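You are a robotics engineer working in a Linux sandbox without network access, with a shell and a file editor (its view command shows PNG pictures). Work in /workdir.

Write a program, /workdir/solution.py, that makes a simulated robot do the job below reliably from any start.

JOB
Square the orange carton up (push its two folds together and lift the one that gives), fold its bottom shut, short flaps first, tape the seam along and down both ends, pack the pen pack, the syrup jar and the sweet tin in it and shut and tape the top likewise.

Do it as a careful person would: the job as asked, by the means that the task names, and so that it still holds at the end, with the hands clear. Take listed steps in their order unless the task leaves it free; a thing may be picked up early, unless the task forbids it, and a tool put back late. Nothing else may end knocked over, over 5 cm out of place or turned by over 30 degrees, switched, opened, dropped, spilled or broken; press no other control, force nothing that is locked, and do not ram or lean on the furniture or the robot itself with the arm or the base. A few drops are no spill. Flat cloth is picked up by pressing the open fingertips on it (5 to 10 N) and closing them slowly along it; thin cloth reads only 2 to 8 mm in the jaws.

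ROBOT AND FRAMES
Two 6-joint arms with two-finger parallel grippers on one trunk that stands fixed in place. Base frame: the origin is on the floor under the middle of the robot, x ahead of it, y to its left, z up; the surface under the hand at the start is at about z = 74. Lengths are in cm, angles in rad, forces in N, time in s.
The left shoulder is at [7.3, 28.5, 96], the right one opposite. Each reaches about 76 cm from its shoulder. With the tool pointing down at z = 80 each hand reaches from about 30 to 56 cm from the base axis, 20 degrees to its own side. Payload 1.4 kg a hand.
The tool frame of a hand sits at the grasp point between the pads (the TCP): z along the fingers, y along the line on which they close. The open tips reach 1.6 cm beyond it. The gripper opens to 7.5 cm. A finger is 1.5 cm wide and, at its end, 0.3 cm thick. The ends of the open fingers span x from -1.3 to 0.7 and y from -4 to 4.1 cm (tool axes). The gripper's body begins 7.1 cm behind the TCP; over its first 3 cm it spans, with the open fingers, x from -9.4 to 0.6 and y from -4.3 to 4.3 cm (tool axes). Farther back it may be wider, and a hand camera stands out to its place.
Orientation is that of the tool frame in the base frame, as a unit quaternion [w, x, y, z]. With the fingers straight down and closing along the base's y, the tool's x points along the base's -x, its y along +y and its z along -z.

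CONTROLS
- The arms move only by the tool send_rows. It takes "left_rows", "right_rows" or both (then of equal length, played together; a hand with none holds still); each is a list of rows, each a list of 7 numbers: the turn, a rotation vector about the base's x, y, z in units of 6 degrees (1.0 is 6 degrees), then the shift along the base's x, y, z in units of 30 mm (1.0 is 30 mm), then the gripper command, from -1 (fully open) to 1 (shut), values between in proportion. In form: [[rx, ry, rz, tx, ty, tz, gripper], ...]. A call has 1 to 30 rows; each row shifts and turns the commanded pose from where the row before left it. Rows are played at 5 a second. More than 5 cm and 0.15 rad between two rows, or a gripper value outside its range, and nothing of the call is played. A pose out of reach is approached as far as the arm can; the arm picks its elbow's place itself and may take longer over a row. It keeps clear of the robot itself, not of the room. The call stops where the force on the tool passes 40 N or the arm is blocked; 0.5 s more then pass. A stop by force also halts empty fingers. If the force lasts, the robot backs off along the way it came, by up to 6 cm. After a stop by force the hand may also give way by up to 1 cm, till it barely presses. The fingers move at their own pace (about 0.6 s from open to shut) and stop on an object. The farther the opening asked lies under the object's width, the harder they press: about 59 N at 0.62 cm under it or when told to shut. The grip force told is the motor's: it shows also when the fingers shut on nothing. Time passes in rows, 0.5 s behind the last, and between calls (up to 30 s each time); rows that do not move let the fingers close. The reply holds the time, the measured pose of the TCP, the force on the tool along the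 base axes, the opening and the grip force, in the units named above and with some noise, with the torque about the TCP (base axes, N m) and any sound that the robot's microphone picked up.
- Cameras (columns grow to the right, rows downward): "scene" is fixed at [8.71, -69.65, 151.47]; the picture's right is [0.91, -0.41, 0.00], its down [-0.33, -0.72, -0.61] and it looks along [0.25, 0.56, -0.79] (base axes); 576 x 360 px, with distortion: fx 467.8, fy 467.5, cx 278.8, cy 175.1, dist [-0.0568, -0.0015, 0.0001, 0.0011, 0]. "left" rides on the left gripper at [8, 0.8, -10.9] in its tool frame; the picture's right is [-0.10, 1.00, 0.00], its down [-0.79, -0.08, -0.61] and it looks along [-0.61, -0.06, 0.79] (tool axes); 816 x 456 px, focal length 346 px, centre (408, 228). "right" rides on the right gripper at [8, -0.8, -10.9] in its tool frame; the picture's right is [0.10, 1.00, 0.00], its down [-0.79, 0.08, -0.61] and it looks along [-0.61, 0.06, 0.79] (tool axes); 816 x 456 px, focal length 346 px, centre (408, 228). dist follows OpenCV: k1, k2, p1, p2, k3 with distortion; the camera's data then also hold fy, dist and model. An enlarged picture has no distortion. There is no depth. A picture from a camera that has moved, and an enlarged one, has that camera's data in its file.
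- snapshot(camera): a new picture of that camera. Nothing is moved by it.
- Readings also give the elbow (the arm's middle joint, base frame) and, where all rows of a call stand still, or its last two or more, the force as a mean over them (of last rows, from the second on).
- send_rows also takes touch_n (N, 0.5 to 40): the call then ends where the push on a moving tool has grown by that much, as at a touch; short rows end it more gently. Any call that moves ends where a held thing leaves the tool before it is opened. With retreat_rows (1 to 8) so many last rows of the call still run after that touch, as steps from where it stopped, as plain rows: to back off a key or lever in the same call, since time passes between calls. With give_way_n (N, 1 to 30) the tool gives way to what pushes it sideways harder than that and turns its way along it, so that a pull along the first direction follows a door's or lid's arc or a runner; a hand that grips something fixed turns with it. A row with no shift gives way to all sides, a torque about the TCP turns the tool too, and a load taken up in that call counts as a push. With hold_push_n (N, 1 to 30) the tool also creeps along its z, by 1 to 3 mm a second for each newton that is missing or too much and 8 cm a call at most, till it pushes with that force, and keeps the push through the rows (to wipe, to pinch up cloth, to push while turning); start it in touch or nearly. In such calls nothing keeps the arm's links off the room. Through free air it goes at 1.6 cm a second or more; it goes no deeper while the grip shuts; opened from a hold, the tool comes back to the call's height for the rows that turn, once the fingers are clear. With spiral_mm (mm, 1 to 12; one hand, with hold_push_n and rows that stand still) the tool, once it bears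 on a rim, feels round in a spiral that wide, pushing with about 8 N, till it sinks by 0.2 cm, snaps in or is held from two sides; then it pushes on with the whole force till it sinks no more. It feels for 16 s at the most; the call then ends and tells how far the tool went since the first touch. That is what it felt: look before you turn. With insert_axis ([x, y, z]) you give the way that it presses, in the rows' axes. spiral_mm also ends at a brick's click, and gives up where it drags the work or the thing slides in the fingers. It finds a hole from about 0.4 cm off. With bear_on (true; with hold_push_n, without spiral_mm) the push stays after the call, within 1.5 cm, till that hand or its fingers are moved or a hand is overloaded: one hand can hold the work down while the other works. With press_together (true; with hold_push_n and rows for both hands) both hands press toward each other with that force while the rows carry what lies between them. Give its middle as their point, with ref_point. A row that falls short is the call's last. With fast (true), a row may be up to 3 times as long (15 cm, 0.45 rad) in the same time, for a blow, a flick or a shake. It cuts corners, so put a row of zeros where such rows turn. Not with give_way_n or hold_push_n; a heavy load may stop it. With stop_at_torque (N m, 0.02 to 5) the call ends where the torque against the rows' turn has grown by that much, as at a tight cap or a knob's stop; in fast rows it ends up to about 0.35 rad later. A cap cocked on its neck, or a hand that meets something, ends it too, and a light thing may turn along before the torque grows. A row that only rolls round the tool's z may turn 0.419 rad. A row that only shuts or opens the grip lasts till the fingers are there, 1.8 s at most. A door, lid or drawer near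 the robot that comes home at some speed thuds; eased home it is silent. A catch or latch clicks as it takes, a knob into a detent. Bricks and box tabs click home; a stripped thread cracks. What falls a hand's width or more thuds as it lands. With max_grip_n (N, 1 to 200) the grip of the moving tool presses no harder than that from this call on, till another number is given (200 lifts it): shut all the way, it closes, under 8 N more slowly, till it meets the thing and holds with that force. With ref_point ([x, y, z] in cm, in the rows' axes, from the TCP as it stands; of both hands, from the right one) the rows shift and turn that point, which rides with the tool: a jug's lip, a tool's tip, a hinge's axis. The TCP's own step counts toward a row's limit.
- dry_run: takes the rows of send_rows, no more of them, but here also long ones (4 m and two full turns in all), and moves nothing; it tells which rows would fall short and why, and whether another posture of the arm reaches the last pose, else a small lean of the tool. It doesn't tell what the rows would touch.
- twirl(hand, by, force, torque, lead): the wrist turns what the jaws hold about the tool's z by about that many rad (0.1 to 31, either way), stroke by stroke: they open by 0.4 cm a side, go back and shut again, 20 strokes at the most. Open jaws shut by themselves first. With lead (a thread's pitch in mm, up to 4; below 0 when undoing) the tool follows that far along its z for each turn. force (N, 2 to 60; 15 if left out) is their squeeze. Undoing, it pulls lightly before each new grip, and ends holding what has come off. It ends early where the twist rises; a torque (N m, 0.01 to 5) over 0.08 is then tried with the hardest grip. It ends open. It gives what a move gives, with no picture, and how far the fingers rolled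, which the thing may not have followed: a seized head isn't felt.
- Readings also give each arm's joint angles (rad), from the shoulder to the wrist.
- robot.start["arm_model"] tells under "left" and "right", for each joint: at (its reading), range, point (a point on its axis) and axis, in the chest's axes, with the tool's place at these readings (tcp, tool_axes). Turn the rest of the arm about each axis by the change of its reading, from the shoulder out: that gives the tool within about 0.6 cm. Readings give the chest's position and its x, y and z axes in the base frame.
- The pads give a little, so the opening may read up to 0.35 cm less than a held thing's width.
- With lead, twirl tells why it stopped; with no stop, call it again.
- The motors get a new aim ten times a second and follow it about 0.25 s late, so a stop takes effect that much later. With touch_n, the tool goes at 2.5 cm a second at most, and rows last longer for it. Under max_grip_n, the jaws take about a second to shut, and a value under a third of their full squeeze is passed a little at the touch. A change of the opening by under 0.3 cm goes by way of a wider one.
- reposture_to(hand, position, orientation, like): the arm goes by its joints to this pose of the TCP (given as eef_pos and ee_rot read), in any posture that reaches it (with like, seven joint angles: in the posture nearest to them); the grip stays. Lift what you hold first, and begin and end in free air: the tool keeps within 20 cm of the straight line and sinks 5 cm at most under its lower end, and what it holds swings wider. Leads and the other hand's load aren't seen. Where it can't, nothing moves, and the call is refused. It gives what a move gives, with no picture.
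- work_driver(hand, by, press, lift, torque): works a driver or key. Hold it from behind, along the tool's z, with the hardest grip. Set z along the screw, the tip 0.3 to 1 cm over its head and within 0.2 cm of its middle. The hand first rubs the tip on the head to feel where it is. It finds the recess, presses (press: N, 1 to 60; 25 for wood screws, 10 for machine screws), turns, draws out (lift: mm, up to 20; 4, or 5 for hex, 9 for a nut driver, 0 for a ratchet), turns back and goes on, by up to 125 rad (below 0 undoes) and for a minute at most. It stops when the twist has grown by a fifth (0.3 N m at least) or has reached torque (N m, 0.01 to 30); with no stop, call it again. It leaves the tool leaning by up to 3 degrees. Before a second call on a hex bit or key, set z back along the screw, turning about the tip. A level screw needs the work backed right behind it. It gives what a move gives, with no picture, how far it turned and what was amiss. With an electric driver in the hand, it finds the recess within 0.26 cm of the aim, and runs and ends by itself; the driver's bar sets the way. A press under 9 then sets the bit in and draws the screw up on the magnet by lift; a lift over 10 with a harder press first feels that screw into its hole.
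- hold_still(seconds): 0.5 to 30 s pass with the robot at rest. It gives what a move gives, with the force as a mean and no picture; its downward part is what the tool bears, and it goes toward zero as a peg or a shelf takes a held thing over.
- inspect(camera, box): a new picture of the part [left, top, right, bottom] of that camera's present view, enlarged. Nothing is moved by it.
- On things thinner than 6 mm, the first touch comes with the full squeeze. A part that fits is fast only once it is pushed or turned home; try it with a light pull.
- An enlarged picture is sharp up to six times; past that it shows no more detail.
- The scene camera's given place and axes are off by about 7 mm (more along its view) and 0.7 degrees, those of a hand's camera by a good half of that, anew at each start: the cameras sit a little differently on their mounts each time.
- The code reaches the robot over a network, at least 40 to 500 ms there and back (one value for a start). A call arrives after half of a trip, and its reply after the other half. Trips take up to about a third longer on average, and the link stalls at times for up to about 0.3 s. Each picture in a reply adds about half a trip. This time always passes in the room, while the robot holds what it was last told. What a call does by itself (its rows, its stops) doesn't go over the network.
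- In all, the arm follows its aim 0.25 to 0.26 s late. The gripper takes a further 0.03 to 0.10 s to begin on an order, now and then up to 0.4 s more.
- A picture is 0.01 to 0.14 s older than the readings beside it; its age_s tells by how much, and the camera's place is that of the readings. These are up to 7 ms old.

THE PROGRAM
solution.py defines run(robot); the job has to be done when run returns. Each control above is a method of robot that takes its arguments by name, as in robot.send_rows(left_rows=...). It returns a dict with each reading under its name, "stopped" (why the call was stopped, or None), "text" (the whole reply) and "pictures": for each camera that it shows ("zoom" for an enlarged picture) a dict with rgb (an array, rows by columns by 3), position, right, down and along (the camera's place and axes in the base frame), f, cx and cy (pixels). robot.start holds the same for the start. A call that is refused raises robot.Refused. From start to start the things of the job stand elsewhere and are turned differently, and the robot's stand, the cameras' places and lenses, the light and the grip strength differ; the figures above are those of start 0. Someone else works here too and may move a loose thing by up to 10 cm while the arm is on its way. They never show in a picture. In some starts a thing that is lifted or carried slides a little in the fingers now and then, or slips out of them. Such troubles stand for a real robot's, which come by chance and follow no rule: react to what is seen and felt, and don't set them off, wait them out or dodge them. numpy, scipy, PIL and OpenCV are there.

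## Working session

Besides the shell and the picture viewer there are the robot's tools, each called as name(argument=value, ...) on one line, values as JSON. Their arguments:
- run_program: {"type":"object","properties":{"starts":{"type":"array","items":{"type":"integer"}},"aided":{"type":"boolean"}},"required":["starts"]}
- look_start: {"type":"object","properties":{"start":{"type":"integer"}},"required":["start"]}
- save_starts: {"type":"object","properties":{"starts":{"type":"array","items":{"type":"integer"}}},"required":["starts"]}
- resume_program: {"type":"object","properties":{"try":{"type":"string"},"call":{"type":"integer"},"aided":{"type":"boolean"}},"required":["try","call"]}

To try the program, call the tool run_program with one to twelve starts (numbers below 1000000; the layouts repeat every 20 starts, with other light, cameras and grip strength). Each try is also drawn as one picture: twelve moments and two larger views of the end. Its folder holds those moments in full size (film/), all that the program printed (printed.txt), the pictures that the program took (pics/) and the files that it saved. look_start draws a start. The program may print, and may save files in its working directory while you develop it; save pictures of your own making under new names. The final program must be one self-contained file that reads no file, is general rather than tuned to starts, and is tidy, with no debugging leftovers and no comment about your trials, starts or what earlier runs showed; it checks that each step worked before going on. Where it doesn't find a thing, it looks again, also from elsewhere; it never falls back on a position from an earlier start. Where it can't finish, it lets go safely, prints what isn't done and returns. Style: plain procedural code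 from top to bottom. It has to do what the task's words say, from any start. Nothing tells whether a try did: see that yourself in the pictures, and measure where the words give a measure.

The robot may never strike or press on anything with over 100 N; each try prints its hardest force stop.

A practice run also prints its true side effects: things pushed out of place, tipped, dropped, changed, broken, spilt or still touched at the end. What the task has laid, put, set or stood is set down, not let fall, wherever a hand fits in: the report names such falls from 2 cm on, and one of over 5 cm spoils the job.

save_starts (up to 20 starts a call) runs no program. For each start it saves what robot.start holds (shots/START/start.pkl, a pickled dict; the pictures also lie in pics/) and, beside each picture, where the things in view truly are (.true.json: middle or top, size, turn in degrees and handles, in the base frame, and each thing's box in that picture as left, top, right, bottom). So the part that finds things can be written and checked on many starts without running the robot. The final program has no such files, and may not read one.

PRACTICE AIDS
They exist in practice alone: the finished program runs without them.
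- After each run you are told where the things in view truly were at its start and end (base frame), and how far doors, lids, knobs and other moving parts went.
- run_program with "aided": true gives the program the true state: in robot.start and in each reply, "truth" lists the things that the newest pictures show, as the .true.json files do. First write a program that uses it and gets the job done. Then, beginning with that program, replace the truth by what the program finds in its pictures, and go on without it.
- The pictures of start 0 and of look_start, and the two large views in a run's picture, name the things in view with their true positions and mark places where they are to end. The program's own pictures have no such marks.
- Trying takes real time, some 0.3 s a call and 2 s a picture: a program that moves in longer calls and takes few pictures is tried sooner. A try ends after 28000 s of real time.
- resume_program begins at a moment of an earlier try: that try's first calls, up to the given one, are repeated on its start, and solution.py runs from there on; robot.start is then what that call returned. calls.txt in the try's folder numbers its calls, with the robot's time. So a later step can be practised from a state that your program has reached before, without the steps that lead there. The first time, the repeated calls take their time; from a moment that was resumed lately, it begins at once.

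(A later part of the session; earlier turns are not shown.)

```bash
cd /workdir && wc -l src/*.py dev/*.py && cat src/1_arm.py
```

```text
   367 src/1_arm.py
   304 src/2_see.py
   702 src/3_job.py
    12 dev/calls.py
    35 dev/camerr.py
    43 dev/clear.py
     8 dev/e_pack.py
     6 dev/e_up.py
     8 dev/ed.py
    34 dev/exp_full.py
   138 dev/fit0.py
    12 dev/fitbody.py
    40 dev/fitcol.py
    52 dev/geo.py
    64 dev/harness.py
   111 dev/kin.py
    16 dev/kin0.py
     7 dev/looks.py
    42 dev/mock.py
    19 dev/reach1.py
    16 dev/reach2.py
     9 dev/reach3.py
    14 dev/rel.py
    23 dev/s1.py
    18 dev/s2.py
    13 dev/s3.py
    26 dev/s4.py
    21 dev/s5.py
    20 dev/s6.py
    32 dev/s7.py
    26 dev/s8.py
    15 dev/see_old.py
    15 dev/sq.py
    16 dev/sum.py
    19 dev/synth.py
    16 dev/t.py
    13 dev/top.py
    32 dev/truth.py
    16 dev/vcarton.py
    21 dev/vt.py
    21 dev/vthings.py
    19 dev/watch.py
   224 dev/xlib.py
  2665 total
"""Erects a flat carton, tapes its bottom, packs three goods and tapes its top.

Lengths are in cm and forces in N; angles are in degrees, joint angles in rad. A pose is a pair (position, axes) of a TCP.
The arms are soft, so a push is made by commanding a pose as far beyond the contact as the joints will give.
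"""
import itertools
import re
from contextlib import suppress

import cv2
import numpy as np
from scipy.spatial.transform import Rotation

X, Y, Z = np.eye(3)
TABLE = 74.0
HANDS = ("left", "right")
SIDE = {"left": 1, "right": -1}

LOW = np.array([-2.58, -1.536, 0.035, -1.536, 0.035, -2.059])
HIGH = np.array([2.58, 2.059, 3.054, 1.536, 3.107, 2.059])
STIFFNESS = np.array([8000, 8000, 8000, 1000, 1000, 1000])
UPPER_ARM, FOREARM, CRANK = 26.4, np.hypot(24.5, 6.0), np.arctan2(6.0, 24.5)
WRIST_TO_TCP = np.array([4.4, 0, 16.63])
TIP, OPEN = 1.6, 7.5

# Both hands and the tape gun reach every side of a carton that stands here with its seam at this heading.
WORK_PLACE, WORK_SEAM = np.array([40.0, 1.0, 0.0]), -26.0
FLAT_PLACE = np.array([38.0, -10.0, 0.0])
# Half length, half width and height of the room that the carton takes in each posture.
BULK = {"flat": (13, 18, 1.3), "tube": (13, 9, 21.5), "inverted": (11, 8, 26.2), "on end": (10, 8, 21.5), "upright": (11, 8, 19)}
# Height of the hinges of the upper long flaps.
RIM = {"inverted": 92.65, "upright": 85.45}
# Each wall's heading from the seam, its distance from the middle and the height of its flap's hinge over the rim.
WALLS = {"far": (0, 10.6, -0.35), "near": (180, 10.6, -0.35), "left": (90, 7.8, 0), "right": (-90, 7.8, 0)}
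# Length, width and height.
GOODS = {"pen pack": (13.0, 4.5, 2.2), "syrup jar": (4.8, 4.8, 3.8), "sweet tin": (5.2, 5.2, 2.8)}
# The gun's frame lies where its handle is gripped: x towards the nose, z up when it lies on the table.
GUN, GUN_LEVEL, GUN_WEIGHT = "tape gun", 76.9, 4.3
GUN_ROLL, GUN_ROLLER, GUN_MASS = np.array([9.1, 2.85, 0]), np.array([19.9, -3.0, 0]), np.array([8.0, 1.7, 0])

state = {}
carton = {}
things = {}


class Trouble(Exception):
    """A step did not work, and may be tried again."""


class Defeat(Exception):
    """The job cannot be finished."""


# ---------------------------------------------------------------- geometry

def vec(*values):
    return np.array(values, float)


def unit(v):
    return v / np.linalg.norm(v)


def sin(degrees):
    return np.sin(np.radians(degrees))


def cos(degrees):
    return np.cos(np.radians(degrees))


def heading(degrees):
    return vec(cos(degrees), sin(degrees), 0)


def bearing(v):
    return np.degrees(np.arctan2(v[1], v[0]))


def wrap(degrees, period=360):
    return (degrees + period / 2) % period - period / 2


def spin(axis, angle):
    """The turn by an angle in rad about a unit axis."""
    x, y, z = axis
    cross = np.array([[0, -z, y], [z, 0, -x], [-y, x, 0]])
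    return np.eye(3) + np.sin(angle) * cross + (1 - np.cos(angle)) * cross @ cross


def turn(axis, degrees):
    return spin(axis, np.radians(degrees))


def rotvec(axes):
    return Rotation.from_matrix(axes).as_rotvec()


def rotmat(v):
    return Rotation.from_rotvec(v).as_matrix()


def down(yaw):
    """Tool axes with the fingers down and the camera on the side away from the heading yaw."""
    return turn(Z, yaw) @ np.diag([-1.0, 1.0, -1.0])


def slant(way, lean, yaw):
    """The axes down(yaw), leant so that the fingers point towards the heading way."""
    return turn(heading(way + 90), -lean) @ down(yaw)


def tip_at(point, axes):
    return point - axes[:, 2] * TIP, axes


def shifted(pose, shift):
    return pose[0] + shift, pose[1]


# ---------------------------------------------------------------- the arms

def other(hand):
    return HANDS[hand == "left"]


def shoulder(hand):
    return vec(6, 30 * SIDE[hand], 96)


def chain(hand, q):
    """The elbow, the end of the forearm and the pose at these joint angles."""
    swivel = spin(Z, q[0])
    elbow = shoulder(hand) + swivel @ (2 * X + spin(Y, q[1])[:, 2] * UPPER_ARM)
    forearm = elbow + swivel @ spin(Y, q[1] + q[2] - CRANK)[:, 2] * FOREARM
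    wrist = swivel @ spin(Y, q[1] + q[2] + q[3])
    axes = wrist @ spin(X, q[4] - np.pi / 2) @ spin(Z, q[5])
    return elbow, forearm, (forearm + wrist[:, 2] * 7.4 + axes @ WRIST_TO_TCP, axes)


def pose_of(hand, q):
    return chain(hand, q)[2]


def joints_for(hand, pose):
    wrist = pose[0] - pose[1] @ WRIST_TO_TCP - shoulder(hand)
    swivel = np.arctan2(wrist[1], wrist[0])
    axes = spin(Z, -swivel) @ pose[1]
    pitch = (np.arctan2(axes[0, 2], axes[2, 2]) + 1) % (2 * np.pi) - 1
    out, up = np.hypot(*wrist[:2]) - 2 - 7.4 * np.sin(pitch), wrist[2] - 7.4 * np.cos(pitch)
    stretch = (out ** 2 + up ** 2 - UPPER_ARM ** 2 - FOREARM ** 2) / (2 * UPPER_ARM * FOREARM)
    bend = np.arccos(np.clip(stretch, -1, 1))
    lift = np.arctan2(out, up) - np.arctan2(FOREARM * np.sin(bend), UPPER_ARM + FOREARM * np.cos(bend))
    return vec(swivel, lift, bend + CRANK - np.sqrt(2 * max(stretch - 1, 0)), pitch - lift - bend - CRANK,
               np.arccos(np.clip(axes[1, 2], -1, 1)), np.arctan2(axes[1, 0], axes[1, 1]))


def leeway(hand, pose):
    """How far (rad) the arm is from a joint's end or from full stretch; below 0 the pose is out of reach."""
    q = joints_for(hand, pose)
    return min((q - LOW).min(), (HIGH - q).min(), q[2] - CRANK - 0.15)


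def loaded(hand, pose, *loads):
    """The pose to command so that the soft arm stands at pose while it exerts these (force, point) loads."""
    q = joints_for(hand, pose)
    position, axes = pose_of(hand, q)
    torque = np.zeros(6)
    for joint, nudge in enumerate(np.eye(6) * 1e-4):
        moved, turned = pose_of(hand, q + nudge)
        for force, point in loads:
            torque[joint] += force @ (moved - position + (turned - axes) @ axes.T @ (point - pose[0])) * 1e4
    moved, turned = pose_of(hand, np.clip(q + torque / STIFFNESS, LOW, HIGH))
    return pose[0] + moved - position, turned @ axes.T @ pose[1]


def pushing(hand, point, axes, force):
    """A step that holds the fingertips at a point while they push with a force."""
    return {hand: loaded(hand, tip_at(point, axes), (force, point))}


def hand_balls(pose, gap):
    """Balls (x, y, z, radius) that cover the fingers, the gripper, its camera and the wrist."""
    balls = [(8, 0, -10.9, 2.2), (4, 0, -12, 1.2), (-4.4, 0, -11, 4), (-4.4, 0, -17, 5)]
    for side in (-1, 1):
        balls += [(0, side * (gap / 2 + 0.2), 1, 0.6), (-0.5, side * (gap / 2 + 0.5), -1.5, 1.1), (-1.5, side * (gap / 2 + 0.8), -4.5, 2),
                  (-0.7, side * 3, -8.4, 1.8), (-8.1, side * 3, -8.4, 1.8)]
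    return placed(np.array(balls), pose)


def placed(balls, pose):
    return np.c_[pose[0] + balls[:, :3] @ pose[1].T, balls[:, 3]]


def arm_balls(hand, q):
    elbow, forearm, pose = chain(hand, q)
    links = [(*(elbow + (forearm - elbow) * k / 3), 5.5) for k in range(4)]
    return np.vstack([hand_balls(pose, state["gap"][hand]), placed(state["load"][hand], pose), links])


def ball_gaps(balls, others):
    return (np.linalg.norm(balls[:, None, :3] - others[None, :, :3], axis=2) - others[None, :, 3]).min(axis=1, initial=99) - balls[:, 3]


def box_gaps(balls, centre, half, axes=np.eye(3)):
    beyond = np.abs((balls[:, :3] - centre) @ axes) - half
    return np.linalg.norm(np.maximum(beyond, 0), axis=1) + np.minimum(beyond.max(axis=1), 0) - balls[:, 3]


def clearances(balls, others):
    """How far each ball is from what lies on the table, the robot's plate and mast, the back of the table, the carton and other balls."""
    return np.array([balls[:, 2] - balls[:, 3] - TABLE - 4,
                     box_gaps(balls, vec(0, 0, 90), vec(15, 45, 2)),
                     box_gaps(balls, vec(-10, 0, 120), vec(8, 10, 40)),
                     box_gaps(balls, vec(66, -25, 86), vec(2, 38, 17), turn(Y, 36)),
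                     box_gaps(balls, carton.get("centre", WORK_PLACE) + Z * TABLE, BULK[carton.get("posture", "flat")], turn(Z, carton.get("seam", 0))),
                     ball_gaps(balls, others) - 1])


# ---------------------------------------------------------------- moving

def call(control, **arguments):
    try:
        reply = getattr(state["robot"], control)(**arguments)
    except state["robot"].Refused as refusal:
        raise Trouble(f"{control} was refused: {refusal}")
    if "left_eef_pos" in reply:
        state["reply"] = reply
    state["heard"] += str(reply.get("heard", ""))
    return reply


def measured(hand):
    w, x, y, z = state["reply"][hand + "_ee_rot"]
    return vec(*state["reply"][hand + "_eef_pos"]), Rotation.from_quat([x, y, z, w]).as_matrix()


def fingertip(hand):
    position, axes = measured(hand)
    return position + axes[:, 2] * TIP


def opening(hand):
    return state["reply"][hand + "_finger_gap"]


def between(a, b, share):
    return a[0] + (b[0] - a[0]) * share, rotmat(rotvec(b[1] @ a[1].T) * share) @ a[1]


def apart(a, b):
    """The distance and the angle (rad) between two poses."""
    return vec(np.linalg.norm(b[0] - a[0]), np.linalg.norm(rotvec(b[1] @ a[1].T)))


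def play(paths, **options):
    """Sends one call of rows, each a (pose, gap), and keeps track of the commanded poses."""
    rows, before = {}, dict(state["pose"])
    for hand, path in paths.items():
        poses = [before[hand]] + [pose for pose, _ in path]
        rows[hand + "_rows"] = [np.r_[rotvec(b[1] @ a[1].T) / np.radians(6), (b[0] - a[0]) / 3, 1 - 2 * gap / OPEN].tolist()
                                for a, (b, gap) in zip(poses, path)]
    reply = call("send_rows", **rows, **options)
    for hand, path in paths.items():
        state["pose"][hand], state["gap"][hand] = path[-1]
    short = [text for key, text in reply.items() if "out of reach" in key]
    if reply["stopped"] or short:
        for hand in paths:
            state["pose"][hand] = measured(hand)
            state["adrift"].add(hand)
        if not reply["stopped"]:
            row = int(re.search(r"\d+", short[0]).group())
            for hand, path in paths.items():
                state["pose"][hand] = between(path[row - 2][0] if row > 1 else before[hand], path[row - 1][0], 0.5)
        raise Trouble(reply["stopped"] or short[0])


def move(*steps, gaps=None, pace=2.0, **options):
    """Moves along straight lines through steps, each a dict of poses by hand, at pace cm a row.

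    gaps gives by hand the opening of the fingers, or a list of openings, one for each step.
    """
    last = dict(state["pose"])
    paths = {hand: [] for hand in HANDS if any(hand in step for step in steps)}
    openings = {hand: np.broadcast_to((gaps or {}).get(hand, state["gap"][hand]), len(steps)) for hand in paths}
    for k, step in enumerate(steps):
        count = int(max((apart(last[hand], pose) / (pace, min(0.05 * pace, 0.14))).max() for hand, pose in step.items())) + 1
        for hand, path in paths.items():
            path += [(between(last[hand], step.get(hand, last[hand]), (i + 1) / count), openings[hand][k]) for i in range(count)]
        last.update(step)
    for hand, path in paths.items():
        if min(leeway(hand, pose) for pose, _ in path) < min(leeway(hand, state["pose"][hand]), 0) - 0.03:
            raise Trouble(f"the {hand} hand cannot reach that far")
    for first in range(0, max(len(path) for path in paths.values()), 30):
        play({hand: path[first:first + 30] for hand, path in paths.items()}, **options)


def set_fingers(hand, gap, squeeze=200):
    call("send_rows", **{hand + "_rows": [[0] * 6 + [1 - 2 * gap / OPEN]] * 2}, max_grip_n=squeeze)
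    state["gap"][hand] = gap


def joint_path(hand, *corners):
    """Joint angles along straight lines through the corners, a row apart; a loaded hand goes slower."""
    path, row = [], vec(4.4, 0.13) * (0.75 if len(state["load"][hand]) else 1)
    for a, b in zip(corners, corners[1:]):
        poses = [pose_of(hand, q) for q in np.linspace(a, b, 5)]
        count = 4 * max((apart(*pair) / row).max() for pair in zip(poses, poses[1:]))
        path += list(np.linspace(a, b, int(count) + 2)[1:])
    return path


def plan(hand, joints, goal):
    """A path of joint angles that keeps clear of things: straight if it can be, else by way of the best of many detours."""
    start = joints[hand]
    others = np.vstack([arm_balls(other(hand), joints[other(hand)]), [(*shoulder(h), 3) for h in HANDS]])
    ends = [clearances(arm_balls(hand, q), others) for q in (start, goal)]

    def intrusion(path):
        total = 0
        for q in path:
            wanted = np.minimum(4, np.minimum(ends[0] + 6 * np.abs(q - start).max(), ends[1] + 6 * np.abs(q - goal).max()))
            total += ((wanted - clearances(arm_balls(hand, q), others)).max(axis=1, initial=0) ** 2).sum()
            total += 50 * (np.abs(joints_for(hand, pose_of(hand, q)) - q).max() > 0.01)
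        return total

    random = np.random.default_rng(0)
    via, best = (start + goal) / 2, joint_path(hand, start, goal)
    least = intrusion(best)
    for _ in range(150):
        if least < 1:
            break
        trial = np.clip(via + random.normal(size=6) * random.uniform(0.05, 0.45), LOW + vec(0.1, 0.3, 0.5, 0.1, 0.1, 0.1), HIGH - 0.1)
        path = joint_path(hand, start, trial, goal)
        depth = intrusion(path)
        if depth + 0.2 * len(path) < least + 0.2 * len(best):
            via, best, least = trial, path, depth
    return best


def travel(step, gaps=None):
    """Takes the hands through free air to their poses: together if they keep clear of each other, else in turn."""
    paths, joints = {}, {hand: joints_for(hand, state["pose"][hand]) for hand in HANDS}
    for hand, pose in step.items():
        if leeway(hand, pose) < -0.02:
            raise Trouble(f"the {hand} hand cannot reach that far")
        paths[hand] = plan(hand, joints, joints_for(hand, pose))
        joints[hand] = paths[hand][-1]
    rows = [{hand: path[min(k, len(path) - 1)] for hand, path in paths.items()} for k in range(max(map(len, paths.values())))]
    if len(paths) == 2:
        room = [ball_gaps(*[arm_balls(hand, q) for hand, q in row.items()]).min() for row in rows]
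        if min(room) < min(8, room[0], room[-1]):
            rows = [{hand: q} for hand, path in paths.items() for q in path]
    move(*[{hand: pose_of(hand, q) for hand, q in row.items()} for row in rows], gaps=gaps, pace=4.8)


def settle(step):
    """Travels with open hands to poses away from the work; after a stop, this also puts the commanded poses right."""
    pending = {hand: pose for hand, pose in step.items() if apart(state["pose"][hand], pose).max() > 0.01 or state["gap"][hand] < OPEN}
    if pending:
        travel(pending, gaps=dict.fromkeys(pending, OPEN))
    for hand in state["adrift"] & set(step):
        position, axes = step[hand]
        call("reposture_to", hand=hand, position=position.tolist(), orientation=np.roll(Rotation.from_matrix(axes).as_quat(), 1).tolist())
        state["adrift"].remove(hand)
```

```bash
cd /workdir && cat src/2_see.py
```

```text
# ---------------------------------------------------------------- matching models to pictures

# The robot's own open fingers in the left camera's picture.
FINGERS = np.array([(135, 370), (312, 175), (325, 175), (338, 215), (338, 345), (505, 345), (484, 185), (500, 160), (545, 205), (655, 295),
                    (715, 370), (715, 456), (135, 456)])
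# Middle and half width of the hue, and the least saturation.
COLOURS = {"orange": (26, 14, 0.48), "red": (358, 11, 0.3), "green": (115, 35, 0.25)}
# How far a hand may be turned about its TCP (degrees) and shifted from where it is read, in the tool's axes.
HAND_ERROR = vec(2.5, 2.5, 2.5, 0.7, 0.7, 0.7)


def ramp(value, low, high):
    return np.clip((value - low) / (high - low), 0, 1)


def colour_maps(rgb):
    """How well each pixel has each colour, from 0 to 1, and its hue."""
    hue, saturation, value = cv2.split(cv2.cvtColor(cv2.GaussianBlur(np.float32(rgb), (0, 0), 0.8), cv2.COLOR_RGB2HSV))
    maps = {colour: ramp(np.abs(wrap(hue - middle)), width + 4, width - 2) * ramp(saturation, pale - 0.12, pale + 0.12)
            for colour, (middle, width, pale) in COLOURS.items()}
    dark = ramp(value / (cv2.morphologyEx(value, cv2.MORPH_CLOSE, np.ones((161, 161))) + 1), 0.62, 0.35) * ramp(saturation, 0.55, 0.4)
    return {**maps, "hue": hue, "black": cv2.morphologyEx(dark, cv2.MORPH_CLOSE, np.ones((11, 11)))}


def remounted(view):
    """The true place of a hand's camera on its mount, from where the open fingertips stay dark in all its pictures."""
    position, axes = view["pose"]
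    tips, seen = position + np.array([(-0.3, -3.9, 1.75), (-0.3, 3.9, 1.75)]) @ axes.T, []
    expected = project(view, tips, np.zeros(6))
    for left, top in np.int32(expected) - 28:
        patch = state["brightest"][view["hand"]][top:top + 56, left:left + 56]
        rows, columns = np.nonzero(patch < np.percentile(patch, (5, 50)).mean())
        seen.append((left + columns[:15].mean(), top + rows[0]) if len(rows) else (0, 0))
    slopes = np.array([(project(view, tips + way, np.zeros(6)) - expected).ravel() for way in np.eye(3) * 0.1]).T * 10
    shift, misfit = np.linalg.lstsq(slopes, (seen - expected).ravel(), rcond=None)[:2]
    return view["position"] - shift * (np.linalg.norm(shift) < 1.3 and misfit[0] < 6)


def make_view(hand, picture, pose, gap):
    hidden = cv2.fillPoly(np.zeros(picture["rgb"].shape[:2], np.uint8), [FINGERS], 1)
    hidden = cv2.dilate(hidden, np.ones((17, 17 + int(35 * abs(OPEN - gap)))))[:, ::SIDE[hand]]
    if gap > OPEN - 0.06:
        state["brightest"][hand] = np.maximum(state["brightest"][hand], picture["rgb"].max(axis=2))
    view = {**picture, **colour_maps(picture["rgb"]), "hand": hand, "pose": pose, "free": hidden == 0, "error": state["error"][hand]}
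    return {**view, "position": remounted(view)}


def look(hand):
    picture = call("snapshot", camera=hand)["pictures"][hand]
    return make_view(hand, picture, measured(hand), opening(hand))


def project(view, points, error=None):
    """The pixels of points, allowing for the error of the hand that carries the camera."""
    position, axes = view["pose"]
    error = view["error"] if error is None else error
    twist = rotmat(axes @ np.radians(error[:3]))
    lens = position + axes @ error[3:] + twist @ (view["position"] - position)
    local = (points - lens) @ twist @ np.column_stack([view["right"], view["down"], view["along"]])
    return local[..., :2] / np.maximum(local[..., 2:], 1) * view["f"] + (view["cx"], view["cy"])


def sample(image, pixels):
    return cv2.remap(np.float32(image), np.float32(pixels), None, cv2.INTER_LINEAR)


def slab(middle, *edges):
    """The corners of a box with these three edges."""
    return middle + np.array(list(itertools.product((-0.5, 0.5), repeat=3))) @ np.array(edges)


def drum(middle, radius, bottom, top):
    return np.array([middle + heading(way) * radius + Z * z for way in range(0, 360, 20) for z in (bottom, top)])


def silhouette(size, parts):
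    mask = np.zeros(size, np.uint8)
    for corners in parts:
        cv2.fillConvexPoly(mask, cv2.convexHull(np.int32(corners * 16)), 1, shift=4)
    return mask


def edge_misses(view, colour, corners, starts, reach):
    """Points on the outline of a projected model, as weights of its corners; their normals; and how far out the colour ends at each."""
    weights, normals = [np.zeros(len(corners))], [X[:2]]
    for first, last in zip(starts, starts[1:]):
        hull = first + cv2.convexHull(np.float32(corners[first:last]), returnPoints=False)[:, 0]
        for a, b in zip(hull, np.roll(hull, -1)):
            side = corners[b] - corners[a]
            count = min(int(np.linalg.norm(side) / 6 + 0.6), 60)
            for share in (np.arange(count) + 0.5) / max(count, 1):
                weights.append(np.bincount([a, b], [1 - share, share], len(corners)))
                normals.append(unit(vec(side[1], -side[0])))
    weights, normals, offsets = np.array(weights), np.array(normals), np.arange(-reach - 4, reach + 5)
    lines = (weights @ corners)[:, None] + normals[:, None] * offsets[None, :, None]
    inside = cv2.morphologyEx(silhouette(view["free"].shape, np.split(corners, starts[1:-1])), cv2.MORPH_CLOSE, np.ones((5, 5)))
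    free = cv2.erode(np.uint8(sample(view["free"], lines) > 0.99), np.ones((1, 7)))
    keep = (sample(inside, lines)[:, reach + 6] < 0.5) & (free[:, reach + 4] > 0)
    steps = cv2.filter2D(sample(view[colour], lines), -1, np.float32([[1, 1, 2, 2, 0, -2, -2, -1, -1]]) / 6) * free
    best = offsets[np.argmax(steps * (1 - 0.5 * np.abs(offsets) / reach), axis=1)]
    near = np.maximum(steps, 0) ** 3 * (np.abs(offsets - best[:, None]) <= 2)
    misses = np.where(near.max(axis=1) > 0.25 ** 3, near @ offsets / (near.sum(axis=1) + 1e-9) + DEV.get('bias', 0), 999)
    return weights[keep], normals[keep], misses[keep]


def fit(views, colour, shape, guess, spread, slack=1.0):
    """Lays the outline of a model on the edges of its colour, changing its values and the errors of the hands by no more than it must.

    The values are x, y, yaw and the arguments of shape, which gives the model's parts.
    Returns a score for comparing fits, the share of the visible outline that matches, the values and the errors.
    """
    def corners(values):
        return np.vstack(shape(*values[3:])) @ turn(Z, values[2]).T + vec(*values[:2], TABLE)

    size, starts = len(guess), np.cumsum([0] + [len(part) for part in shape(*guess[3:])])
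    prior = np.concatenate([guess] + [view["error"] for view in views])
    values, spreads = prior, np.concatenate([spread] + [HAND_ERROR * slack] * len(views))
    for reach in (40, 40, 25, 25, 15, 10, 6, 4):
        nudged = [values, *(values + np.eye(len(values)) * 0.01)]
        points = [corners(v[:size]) for v in nudged[:size + 1]]
        points += points[:1] * (len(values) - size)
        rows, wanted, hits = [np.diag(1 / spreads)], [(prior - values) / spreads], []
        for k, view in enumerate(views):
            drawn = np.array([project(view, p, v[size + 6 * k:][:6]) for v, p in zip(nudged, points)])
            weights, normals, misses = edge_misses(view, colour, drawn[0], starts, reach)
            trust = (misses < 999) / (1 + (misses * 2.5 / reach) ** 2) / (1.5 + reach / 5)
            rows.append(np.einsum("psk,sk,s->sp", weights @ (drawn[1:] - drawn[0]) * 100, normals, trust))
            wanted.append(misses * trust)
            hits.extend(np.abs(misses) < 2.5)
            view["drawn"] = weights @ drawn[0], misses
        values = values + np.linalg.lstsq(np.vstack(rows), np.concatenate(wanted), rcond=None)[0]
    share = sum(hits) / (len(hits) + 3)
    return share * sum(hits) ** 0.4, share, values[:size], values[size:].reshape(-1, 6)


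def likely_places(views, colour, parts, yaws):
    """The few (x, y, yaw) at which a plan of the table, drawn from the views, looks most like the plan of the parts."""
    x, y = np.meshgrid(np.arange(8, 76, 0.5), np.arange(-90, 50, 0.5))
    grid = np.dstack([x, y, np.full_like(x, TABLE + np.mean([part[:, 2].mean() for part in parts]))])
    shown, lacking = (np.max([sample(np.abs(level - view[colour]) * view["free"], project(view, grid)) for view in views], axis=0) for level in (0, 1))
    shown, likeness = shown * (1 - lacking), []
    for yaw in yaws:
        plan = silhouette((101, 101), [(part @ turn(Z, yaw).T)[:, :2] * 2 + 50 for part in parts])
        ring = cv2.dilate(plan, np.ones((11, 11))) - cv2.dilate(plan, np.ones((5, 5)))
        likeness.append(cv2.filter2D(shown - lacking / 2, -1, plan / plan.sum(), borderType=cv2.BORDER_CONSTANT)
                        + cv2.filter2D(lacking / 2 - shown, -1, ring / ring.sum(), borderType=cv2.BORDER_CONSTANT))
    likeness, places = np.array(likeness), []
    for _ in range(3):
        k, *cell = np.unravel_index(likeness.argmax(), likeness.shape)
        places.append(vec(*grid[tuple(cell)][:2], yaws[k]))
        likeness[np.ix_(np.abs(wrap(np.array(yaws) - yaws[k])) < 30)] -= 9 * (np.hypot(x - places[-1][0], y - places[-1][1]) < 6)
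    return places


# ---------------------------------------------------------------- finding things

def looking(target, way, dip, distance):
    """The pose in which the hand's camera sees the target between the open fingers, looking towards the heading way and down by dip."""
    axes = slant(way, 62 - dip, way)
    return target - (heading(way) * cos(dip) - Z * sin(dip)) * distance - axes @ vec(8, 0, -10.9), axes


# The two cameras see the work place from either side; the survey poses overlook the whole table.
WATCH = {"left": looking(WORK_PLACE + Z * 84, -55, 36, 47), "right": looking(WORK_PLACE + Z * 85.5, 50, 37, 46)}
SURVEYS = [{"left": looking(vec(46, 2, TABLE), -40, 47, 54), "right": looking(vec(44, -32, TABLE), 25, 47, 52)},
           {"left": looking(vec(42, 8, TABLE), 10, 55, 42), "right": looking(vec(42, -70, TABLE), -40, 47, 54)},
           {"left": looking(vec(34, 8, TABLE), 20, 55, 42), "right": looking(vec(38, -58, TABLE), -10, 55, 42)}]
# For each loose thing: its colour, its parts of that colour, and the turn after which it looks the same again.
MODELS = {"pen pack": ("black", [slab(Z * 1.1, X * 13, Y * 4.5, Z * 2.2)], 180),
          "syrup jar": ("red", [drum(0, 2.4, 2.5, 3.8)], 10),
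          "sweet tin": ("green", [drum(0, 2.6, 0, 2.8)], 10),
          GUN: ("red", [slab(vec(-3.3, 0, 2.9), X * 12.8, Y * 2, Z * 2.7), drum(GUN_ROLL, 3.6, 5.4, 5.5)], 360)}


def carton_parts(posture, shear, flaps):
    """The carton's panels, from its middle on the table and with its seam along x."""
    if posture == "flat":
        return [slab(Z * 0.4, X * 26.2, Y * 35.9 - Z * 0.2, Z * 0.7)]
    standing = posture in RIM
    long, short = (X * 10.68, heading(90 - shear) * 7.68) if standing else (turn(X, shear) @ Z * 10.68, Y * 7.68)
    axis, parts = Z if standing else -X, []
    middle = {"inverted": Z * 13.1, "upright": Z * 5.9, "tube": (long + 0.2) * Z, "on end": vec(3.5, 0, 10.9)}[posture]
    for wall, reach, span in (("far", long, short), ("near", -long, short), ("left", short, long), ("right", -short, long)):
        out = unit(reach - unit(span) * (reach @ unit(span)))
        half = 5.55 + WALLS[wall][2]
        parts.append(slab(middle + reach / 2 + out * 0.09, span * 2 - unit(span) * 0.36, axis * half * 2, reach + out * 0.18))
        for end, angle in ((1, flaps[wall] * standing), (-1, 90 * (posture in ("on end", "upright")))):
            way = axis * end * cos(angle) - out * sin(angle)
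            parts.append(slab(middle + reach + axis * end * half + way * 3.78, span * 2 - unit(span) * 0.7, way * 7.55, np.cross(way, unit(span)) * 0.35))
    return parts


def spot(along, across, height):
    """A point given from the middle of the carton: along its seam, to the left of it, and over the floor."""
    return carton["centre"] + turn(Z, carton["seam"]) @ vec(along, across, height)


def carton_shape(posture):
    return lambda shear, left, right: carton_parts(posture, shear, {**carton, "left": left, "right": right})


def carton_values():
    return vec(*carton["centre"][:2], carton["seam"], carton["shear"], *[45 * max(round(carton[hand] / 45), 0) for hand in HANDS])


def best_fit(views, colour, shape, guesses, spread, slack=1.0):
    return max((fit(views, colour, shape, guess, spread, slack) for guess in guesses), key=lambda match: match[0], default=(0, 0, None, None))


def match_carton(views, postures):
    """Notes the carton's posture, place and form, and the hands' errors, if its outline is found in the views."""
    matches = {}
    for posture in postures:
        known, shape = carton_values(), carton_shape(posture)
        places = likely_places(views, "orange", shape(0, *known[4:]), range(-80, 50, 10))
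        guesses = [known] + [np.r_[place, shear, known[4:]] for place, shear in ((places[0], 12), (places[0], -5), (places[1], 0))]
        matches[posture] = best_fit(views, "orange", shape, guesses, vec(5, 5, 15, 10, 20, 20))
    posture = max(matches, key=lambda posture: matches[posture][0])
    _, share, (x, y, seam, shear, left, right), errors = matches[posture]
    DEV["share"] = " ".join(f"{p[:2]}{m[1]:.2f}" for p, m in matches.items())
    if share >= 0.65:
        carton.update(posture=posture, centre=vec(x, y, 0), seam=seam, shear=shear, left=left, right=right)
        state["error"] = dict(zip(HANDS, errors))
    return share >= 0.65


def locate_carton(*postures):
    """Finds the carton with both cameras and returns their views; if postures are given, it may be in any of them."""
    for poses in ([SURVEYS[0], WATCH] if carton["posture"] == "flat" else [WATCH, SURVEYS[0]]) * 2:
        settle(poses)
        views = [{**look(hand), "error": np.zeros(6)} for hand in HANDS]
        if match_carton(views, postures or [carton["posture"]]):
            return [{**view, "error": state["error"][view["hand"]]} for view in views]
    raise Defeat("the carton is not to be seen in a posture that can be worked on")


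def aligned(view):
    """The view, with its hand's error put right by the carton if enough of that shows."""
    score, share, _, errors = fit([view], "orange", carton_shape(carton["posture"]), carton_values(), np.full(6, 0.01))
    return {**view, "error": errors[0]} if share > 0.65 and score > 3.5 else view


def plausible(view, name, x, y, yaw):
    """Whether a thing could lie here: within the hand's reach and, if it is the gun, with its roll of tape showing."""
    roll = sample(view["orange"], project(view, drum(vec(x, y, TABLE) + turn(Z, yaw) @ GUN_ROLL, 4.6, 2, 4.5)[None]))
    return np.hypot(*(shoulder(view["hand"])[:2] - (x, y))) < 76 and (name != GUN or roll.mean() > 0.2)


def match_thing(view, name, least):
    """Notes where a thing lies, if at least this share of its outline is found in the view."""
    colour, parts, period = MODELS[name]
    guesses = [vec(*things[name][0][:2], things[name][1])] if name in things else []
    guesses += [place for place in likely_places([view], colour, parts, range(0, period, 10)) if plausible(view, name, *place)]
    _, share, values, _ = best_fit([view], colour, lambda: parts, guesses, vec(3, 3, 15), 0.4)
    DEV["share"] = f"{share:.2f}"
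    if share >= least:
        things[name] = vec(*values[:2], 0), wrap(values[2], period)
    return share >= least


def look_closely(hand, name):
    return match_thing(look(hand), name, 0.5)


def find(*names):
    """Looks for loose things from one place after another: the right hand for the gun, the left hand for the goods."""
    missing = {name: HANDS[name == GUN] for name in names}
    for least, poses in itertools.product((0.75, 0.6), SURVEYS):
        settle({hand: poses[hand] for hand in missing.values()})
        views = {hand: aligned(look(hand)) for hand in HANDS if hand in missing.values()}
        missing = {name: hand for name, hand in missing.items() if not match_thing(views[hand], name, least)}
        if not missing:
            return
    raise Defeat(f"the {' and the '.join(missing)} cannot be found")


def carton_samples(view, key, stations, acrosses):
    """One of a view's maps at stations (along the seam, over the shut top), a row for each, and at these distances to the left of the seam."""
    top = RIM[carton["posture"]] + 0.45
    return sample(view[key], project(view, np.array([[spot(along, across, top + rise) for across in acrosses] for along, rise in stations])))


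def roller_offset(view):
    """How far to the left of the seam the tape runs over the gun's roller, which is held just above the far wall. Tape is yellower than the card."""
    stations, acrosses = [(11.5, rise) for rise in np.arange(1.5, 4.6, 0.25)], np.arange(-8, 8, 0.1)
    card = np.median(carton_samples(view, "hue", [(along, 0) for along in range(8)], (-1, 1)))
    tape = (np.abs(carton_samples(view, "hue", stations, acrosses) - card - 5) < 3.5) * carton_samples(view, "orange", stations, acrosses)
    likeness = np.convolve(tape.mean(axis=0), np.r_[[-0.5] * 8, [1] * 49, [-0.5] * 8] / 49, "same")
    DEV["share"] = likeness.max()
    if likeness.max() < 0.3:
        raise Trouble("the gun's roller is not to be seen over the seam")
    return acrosses[likeness.argmax()]


def bare_stretches(views):
    """The stations along the seam and down the near wall at which neither view shows tape."""
    stations = np.array([(-10.9, -4), (-10.9, -2.5), (-10.9, -1.2)] + [(along, 0) for along in np.linspace(-9.6, 9.6, 13)])
    yellower = [np.median(carton_samples(view, "hue", stations, np.linspace(-1.5, 1.5, 7)), axis=1)
                - np.median(carton_samples(view, "hue", stations, (-5.5, -5, -4.5, -4, 4, 4.5, 5, 5.5)), axis=1) for view in views]
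    print("yellower", *np.int32(np.round(yellower)))
    yellower[1][:3] = 0
    return stations[np.max(yellower, axis=0) < 2.2]
```

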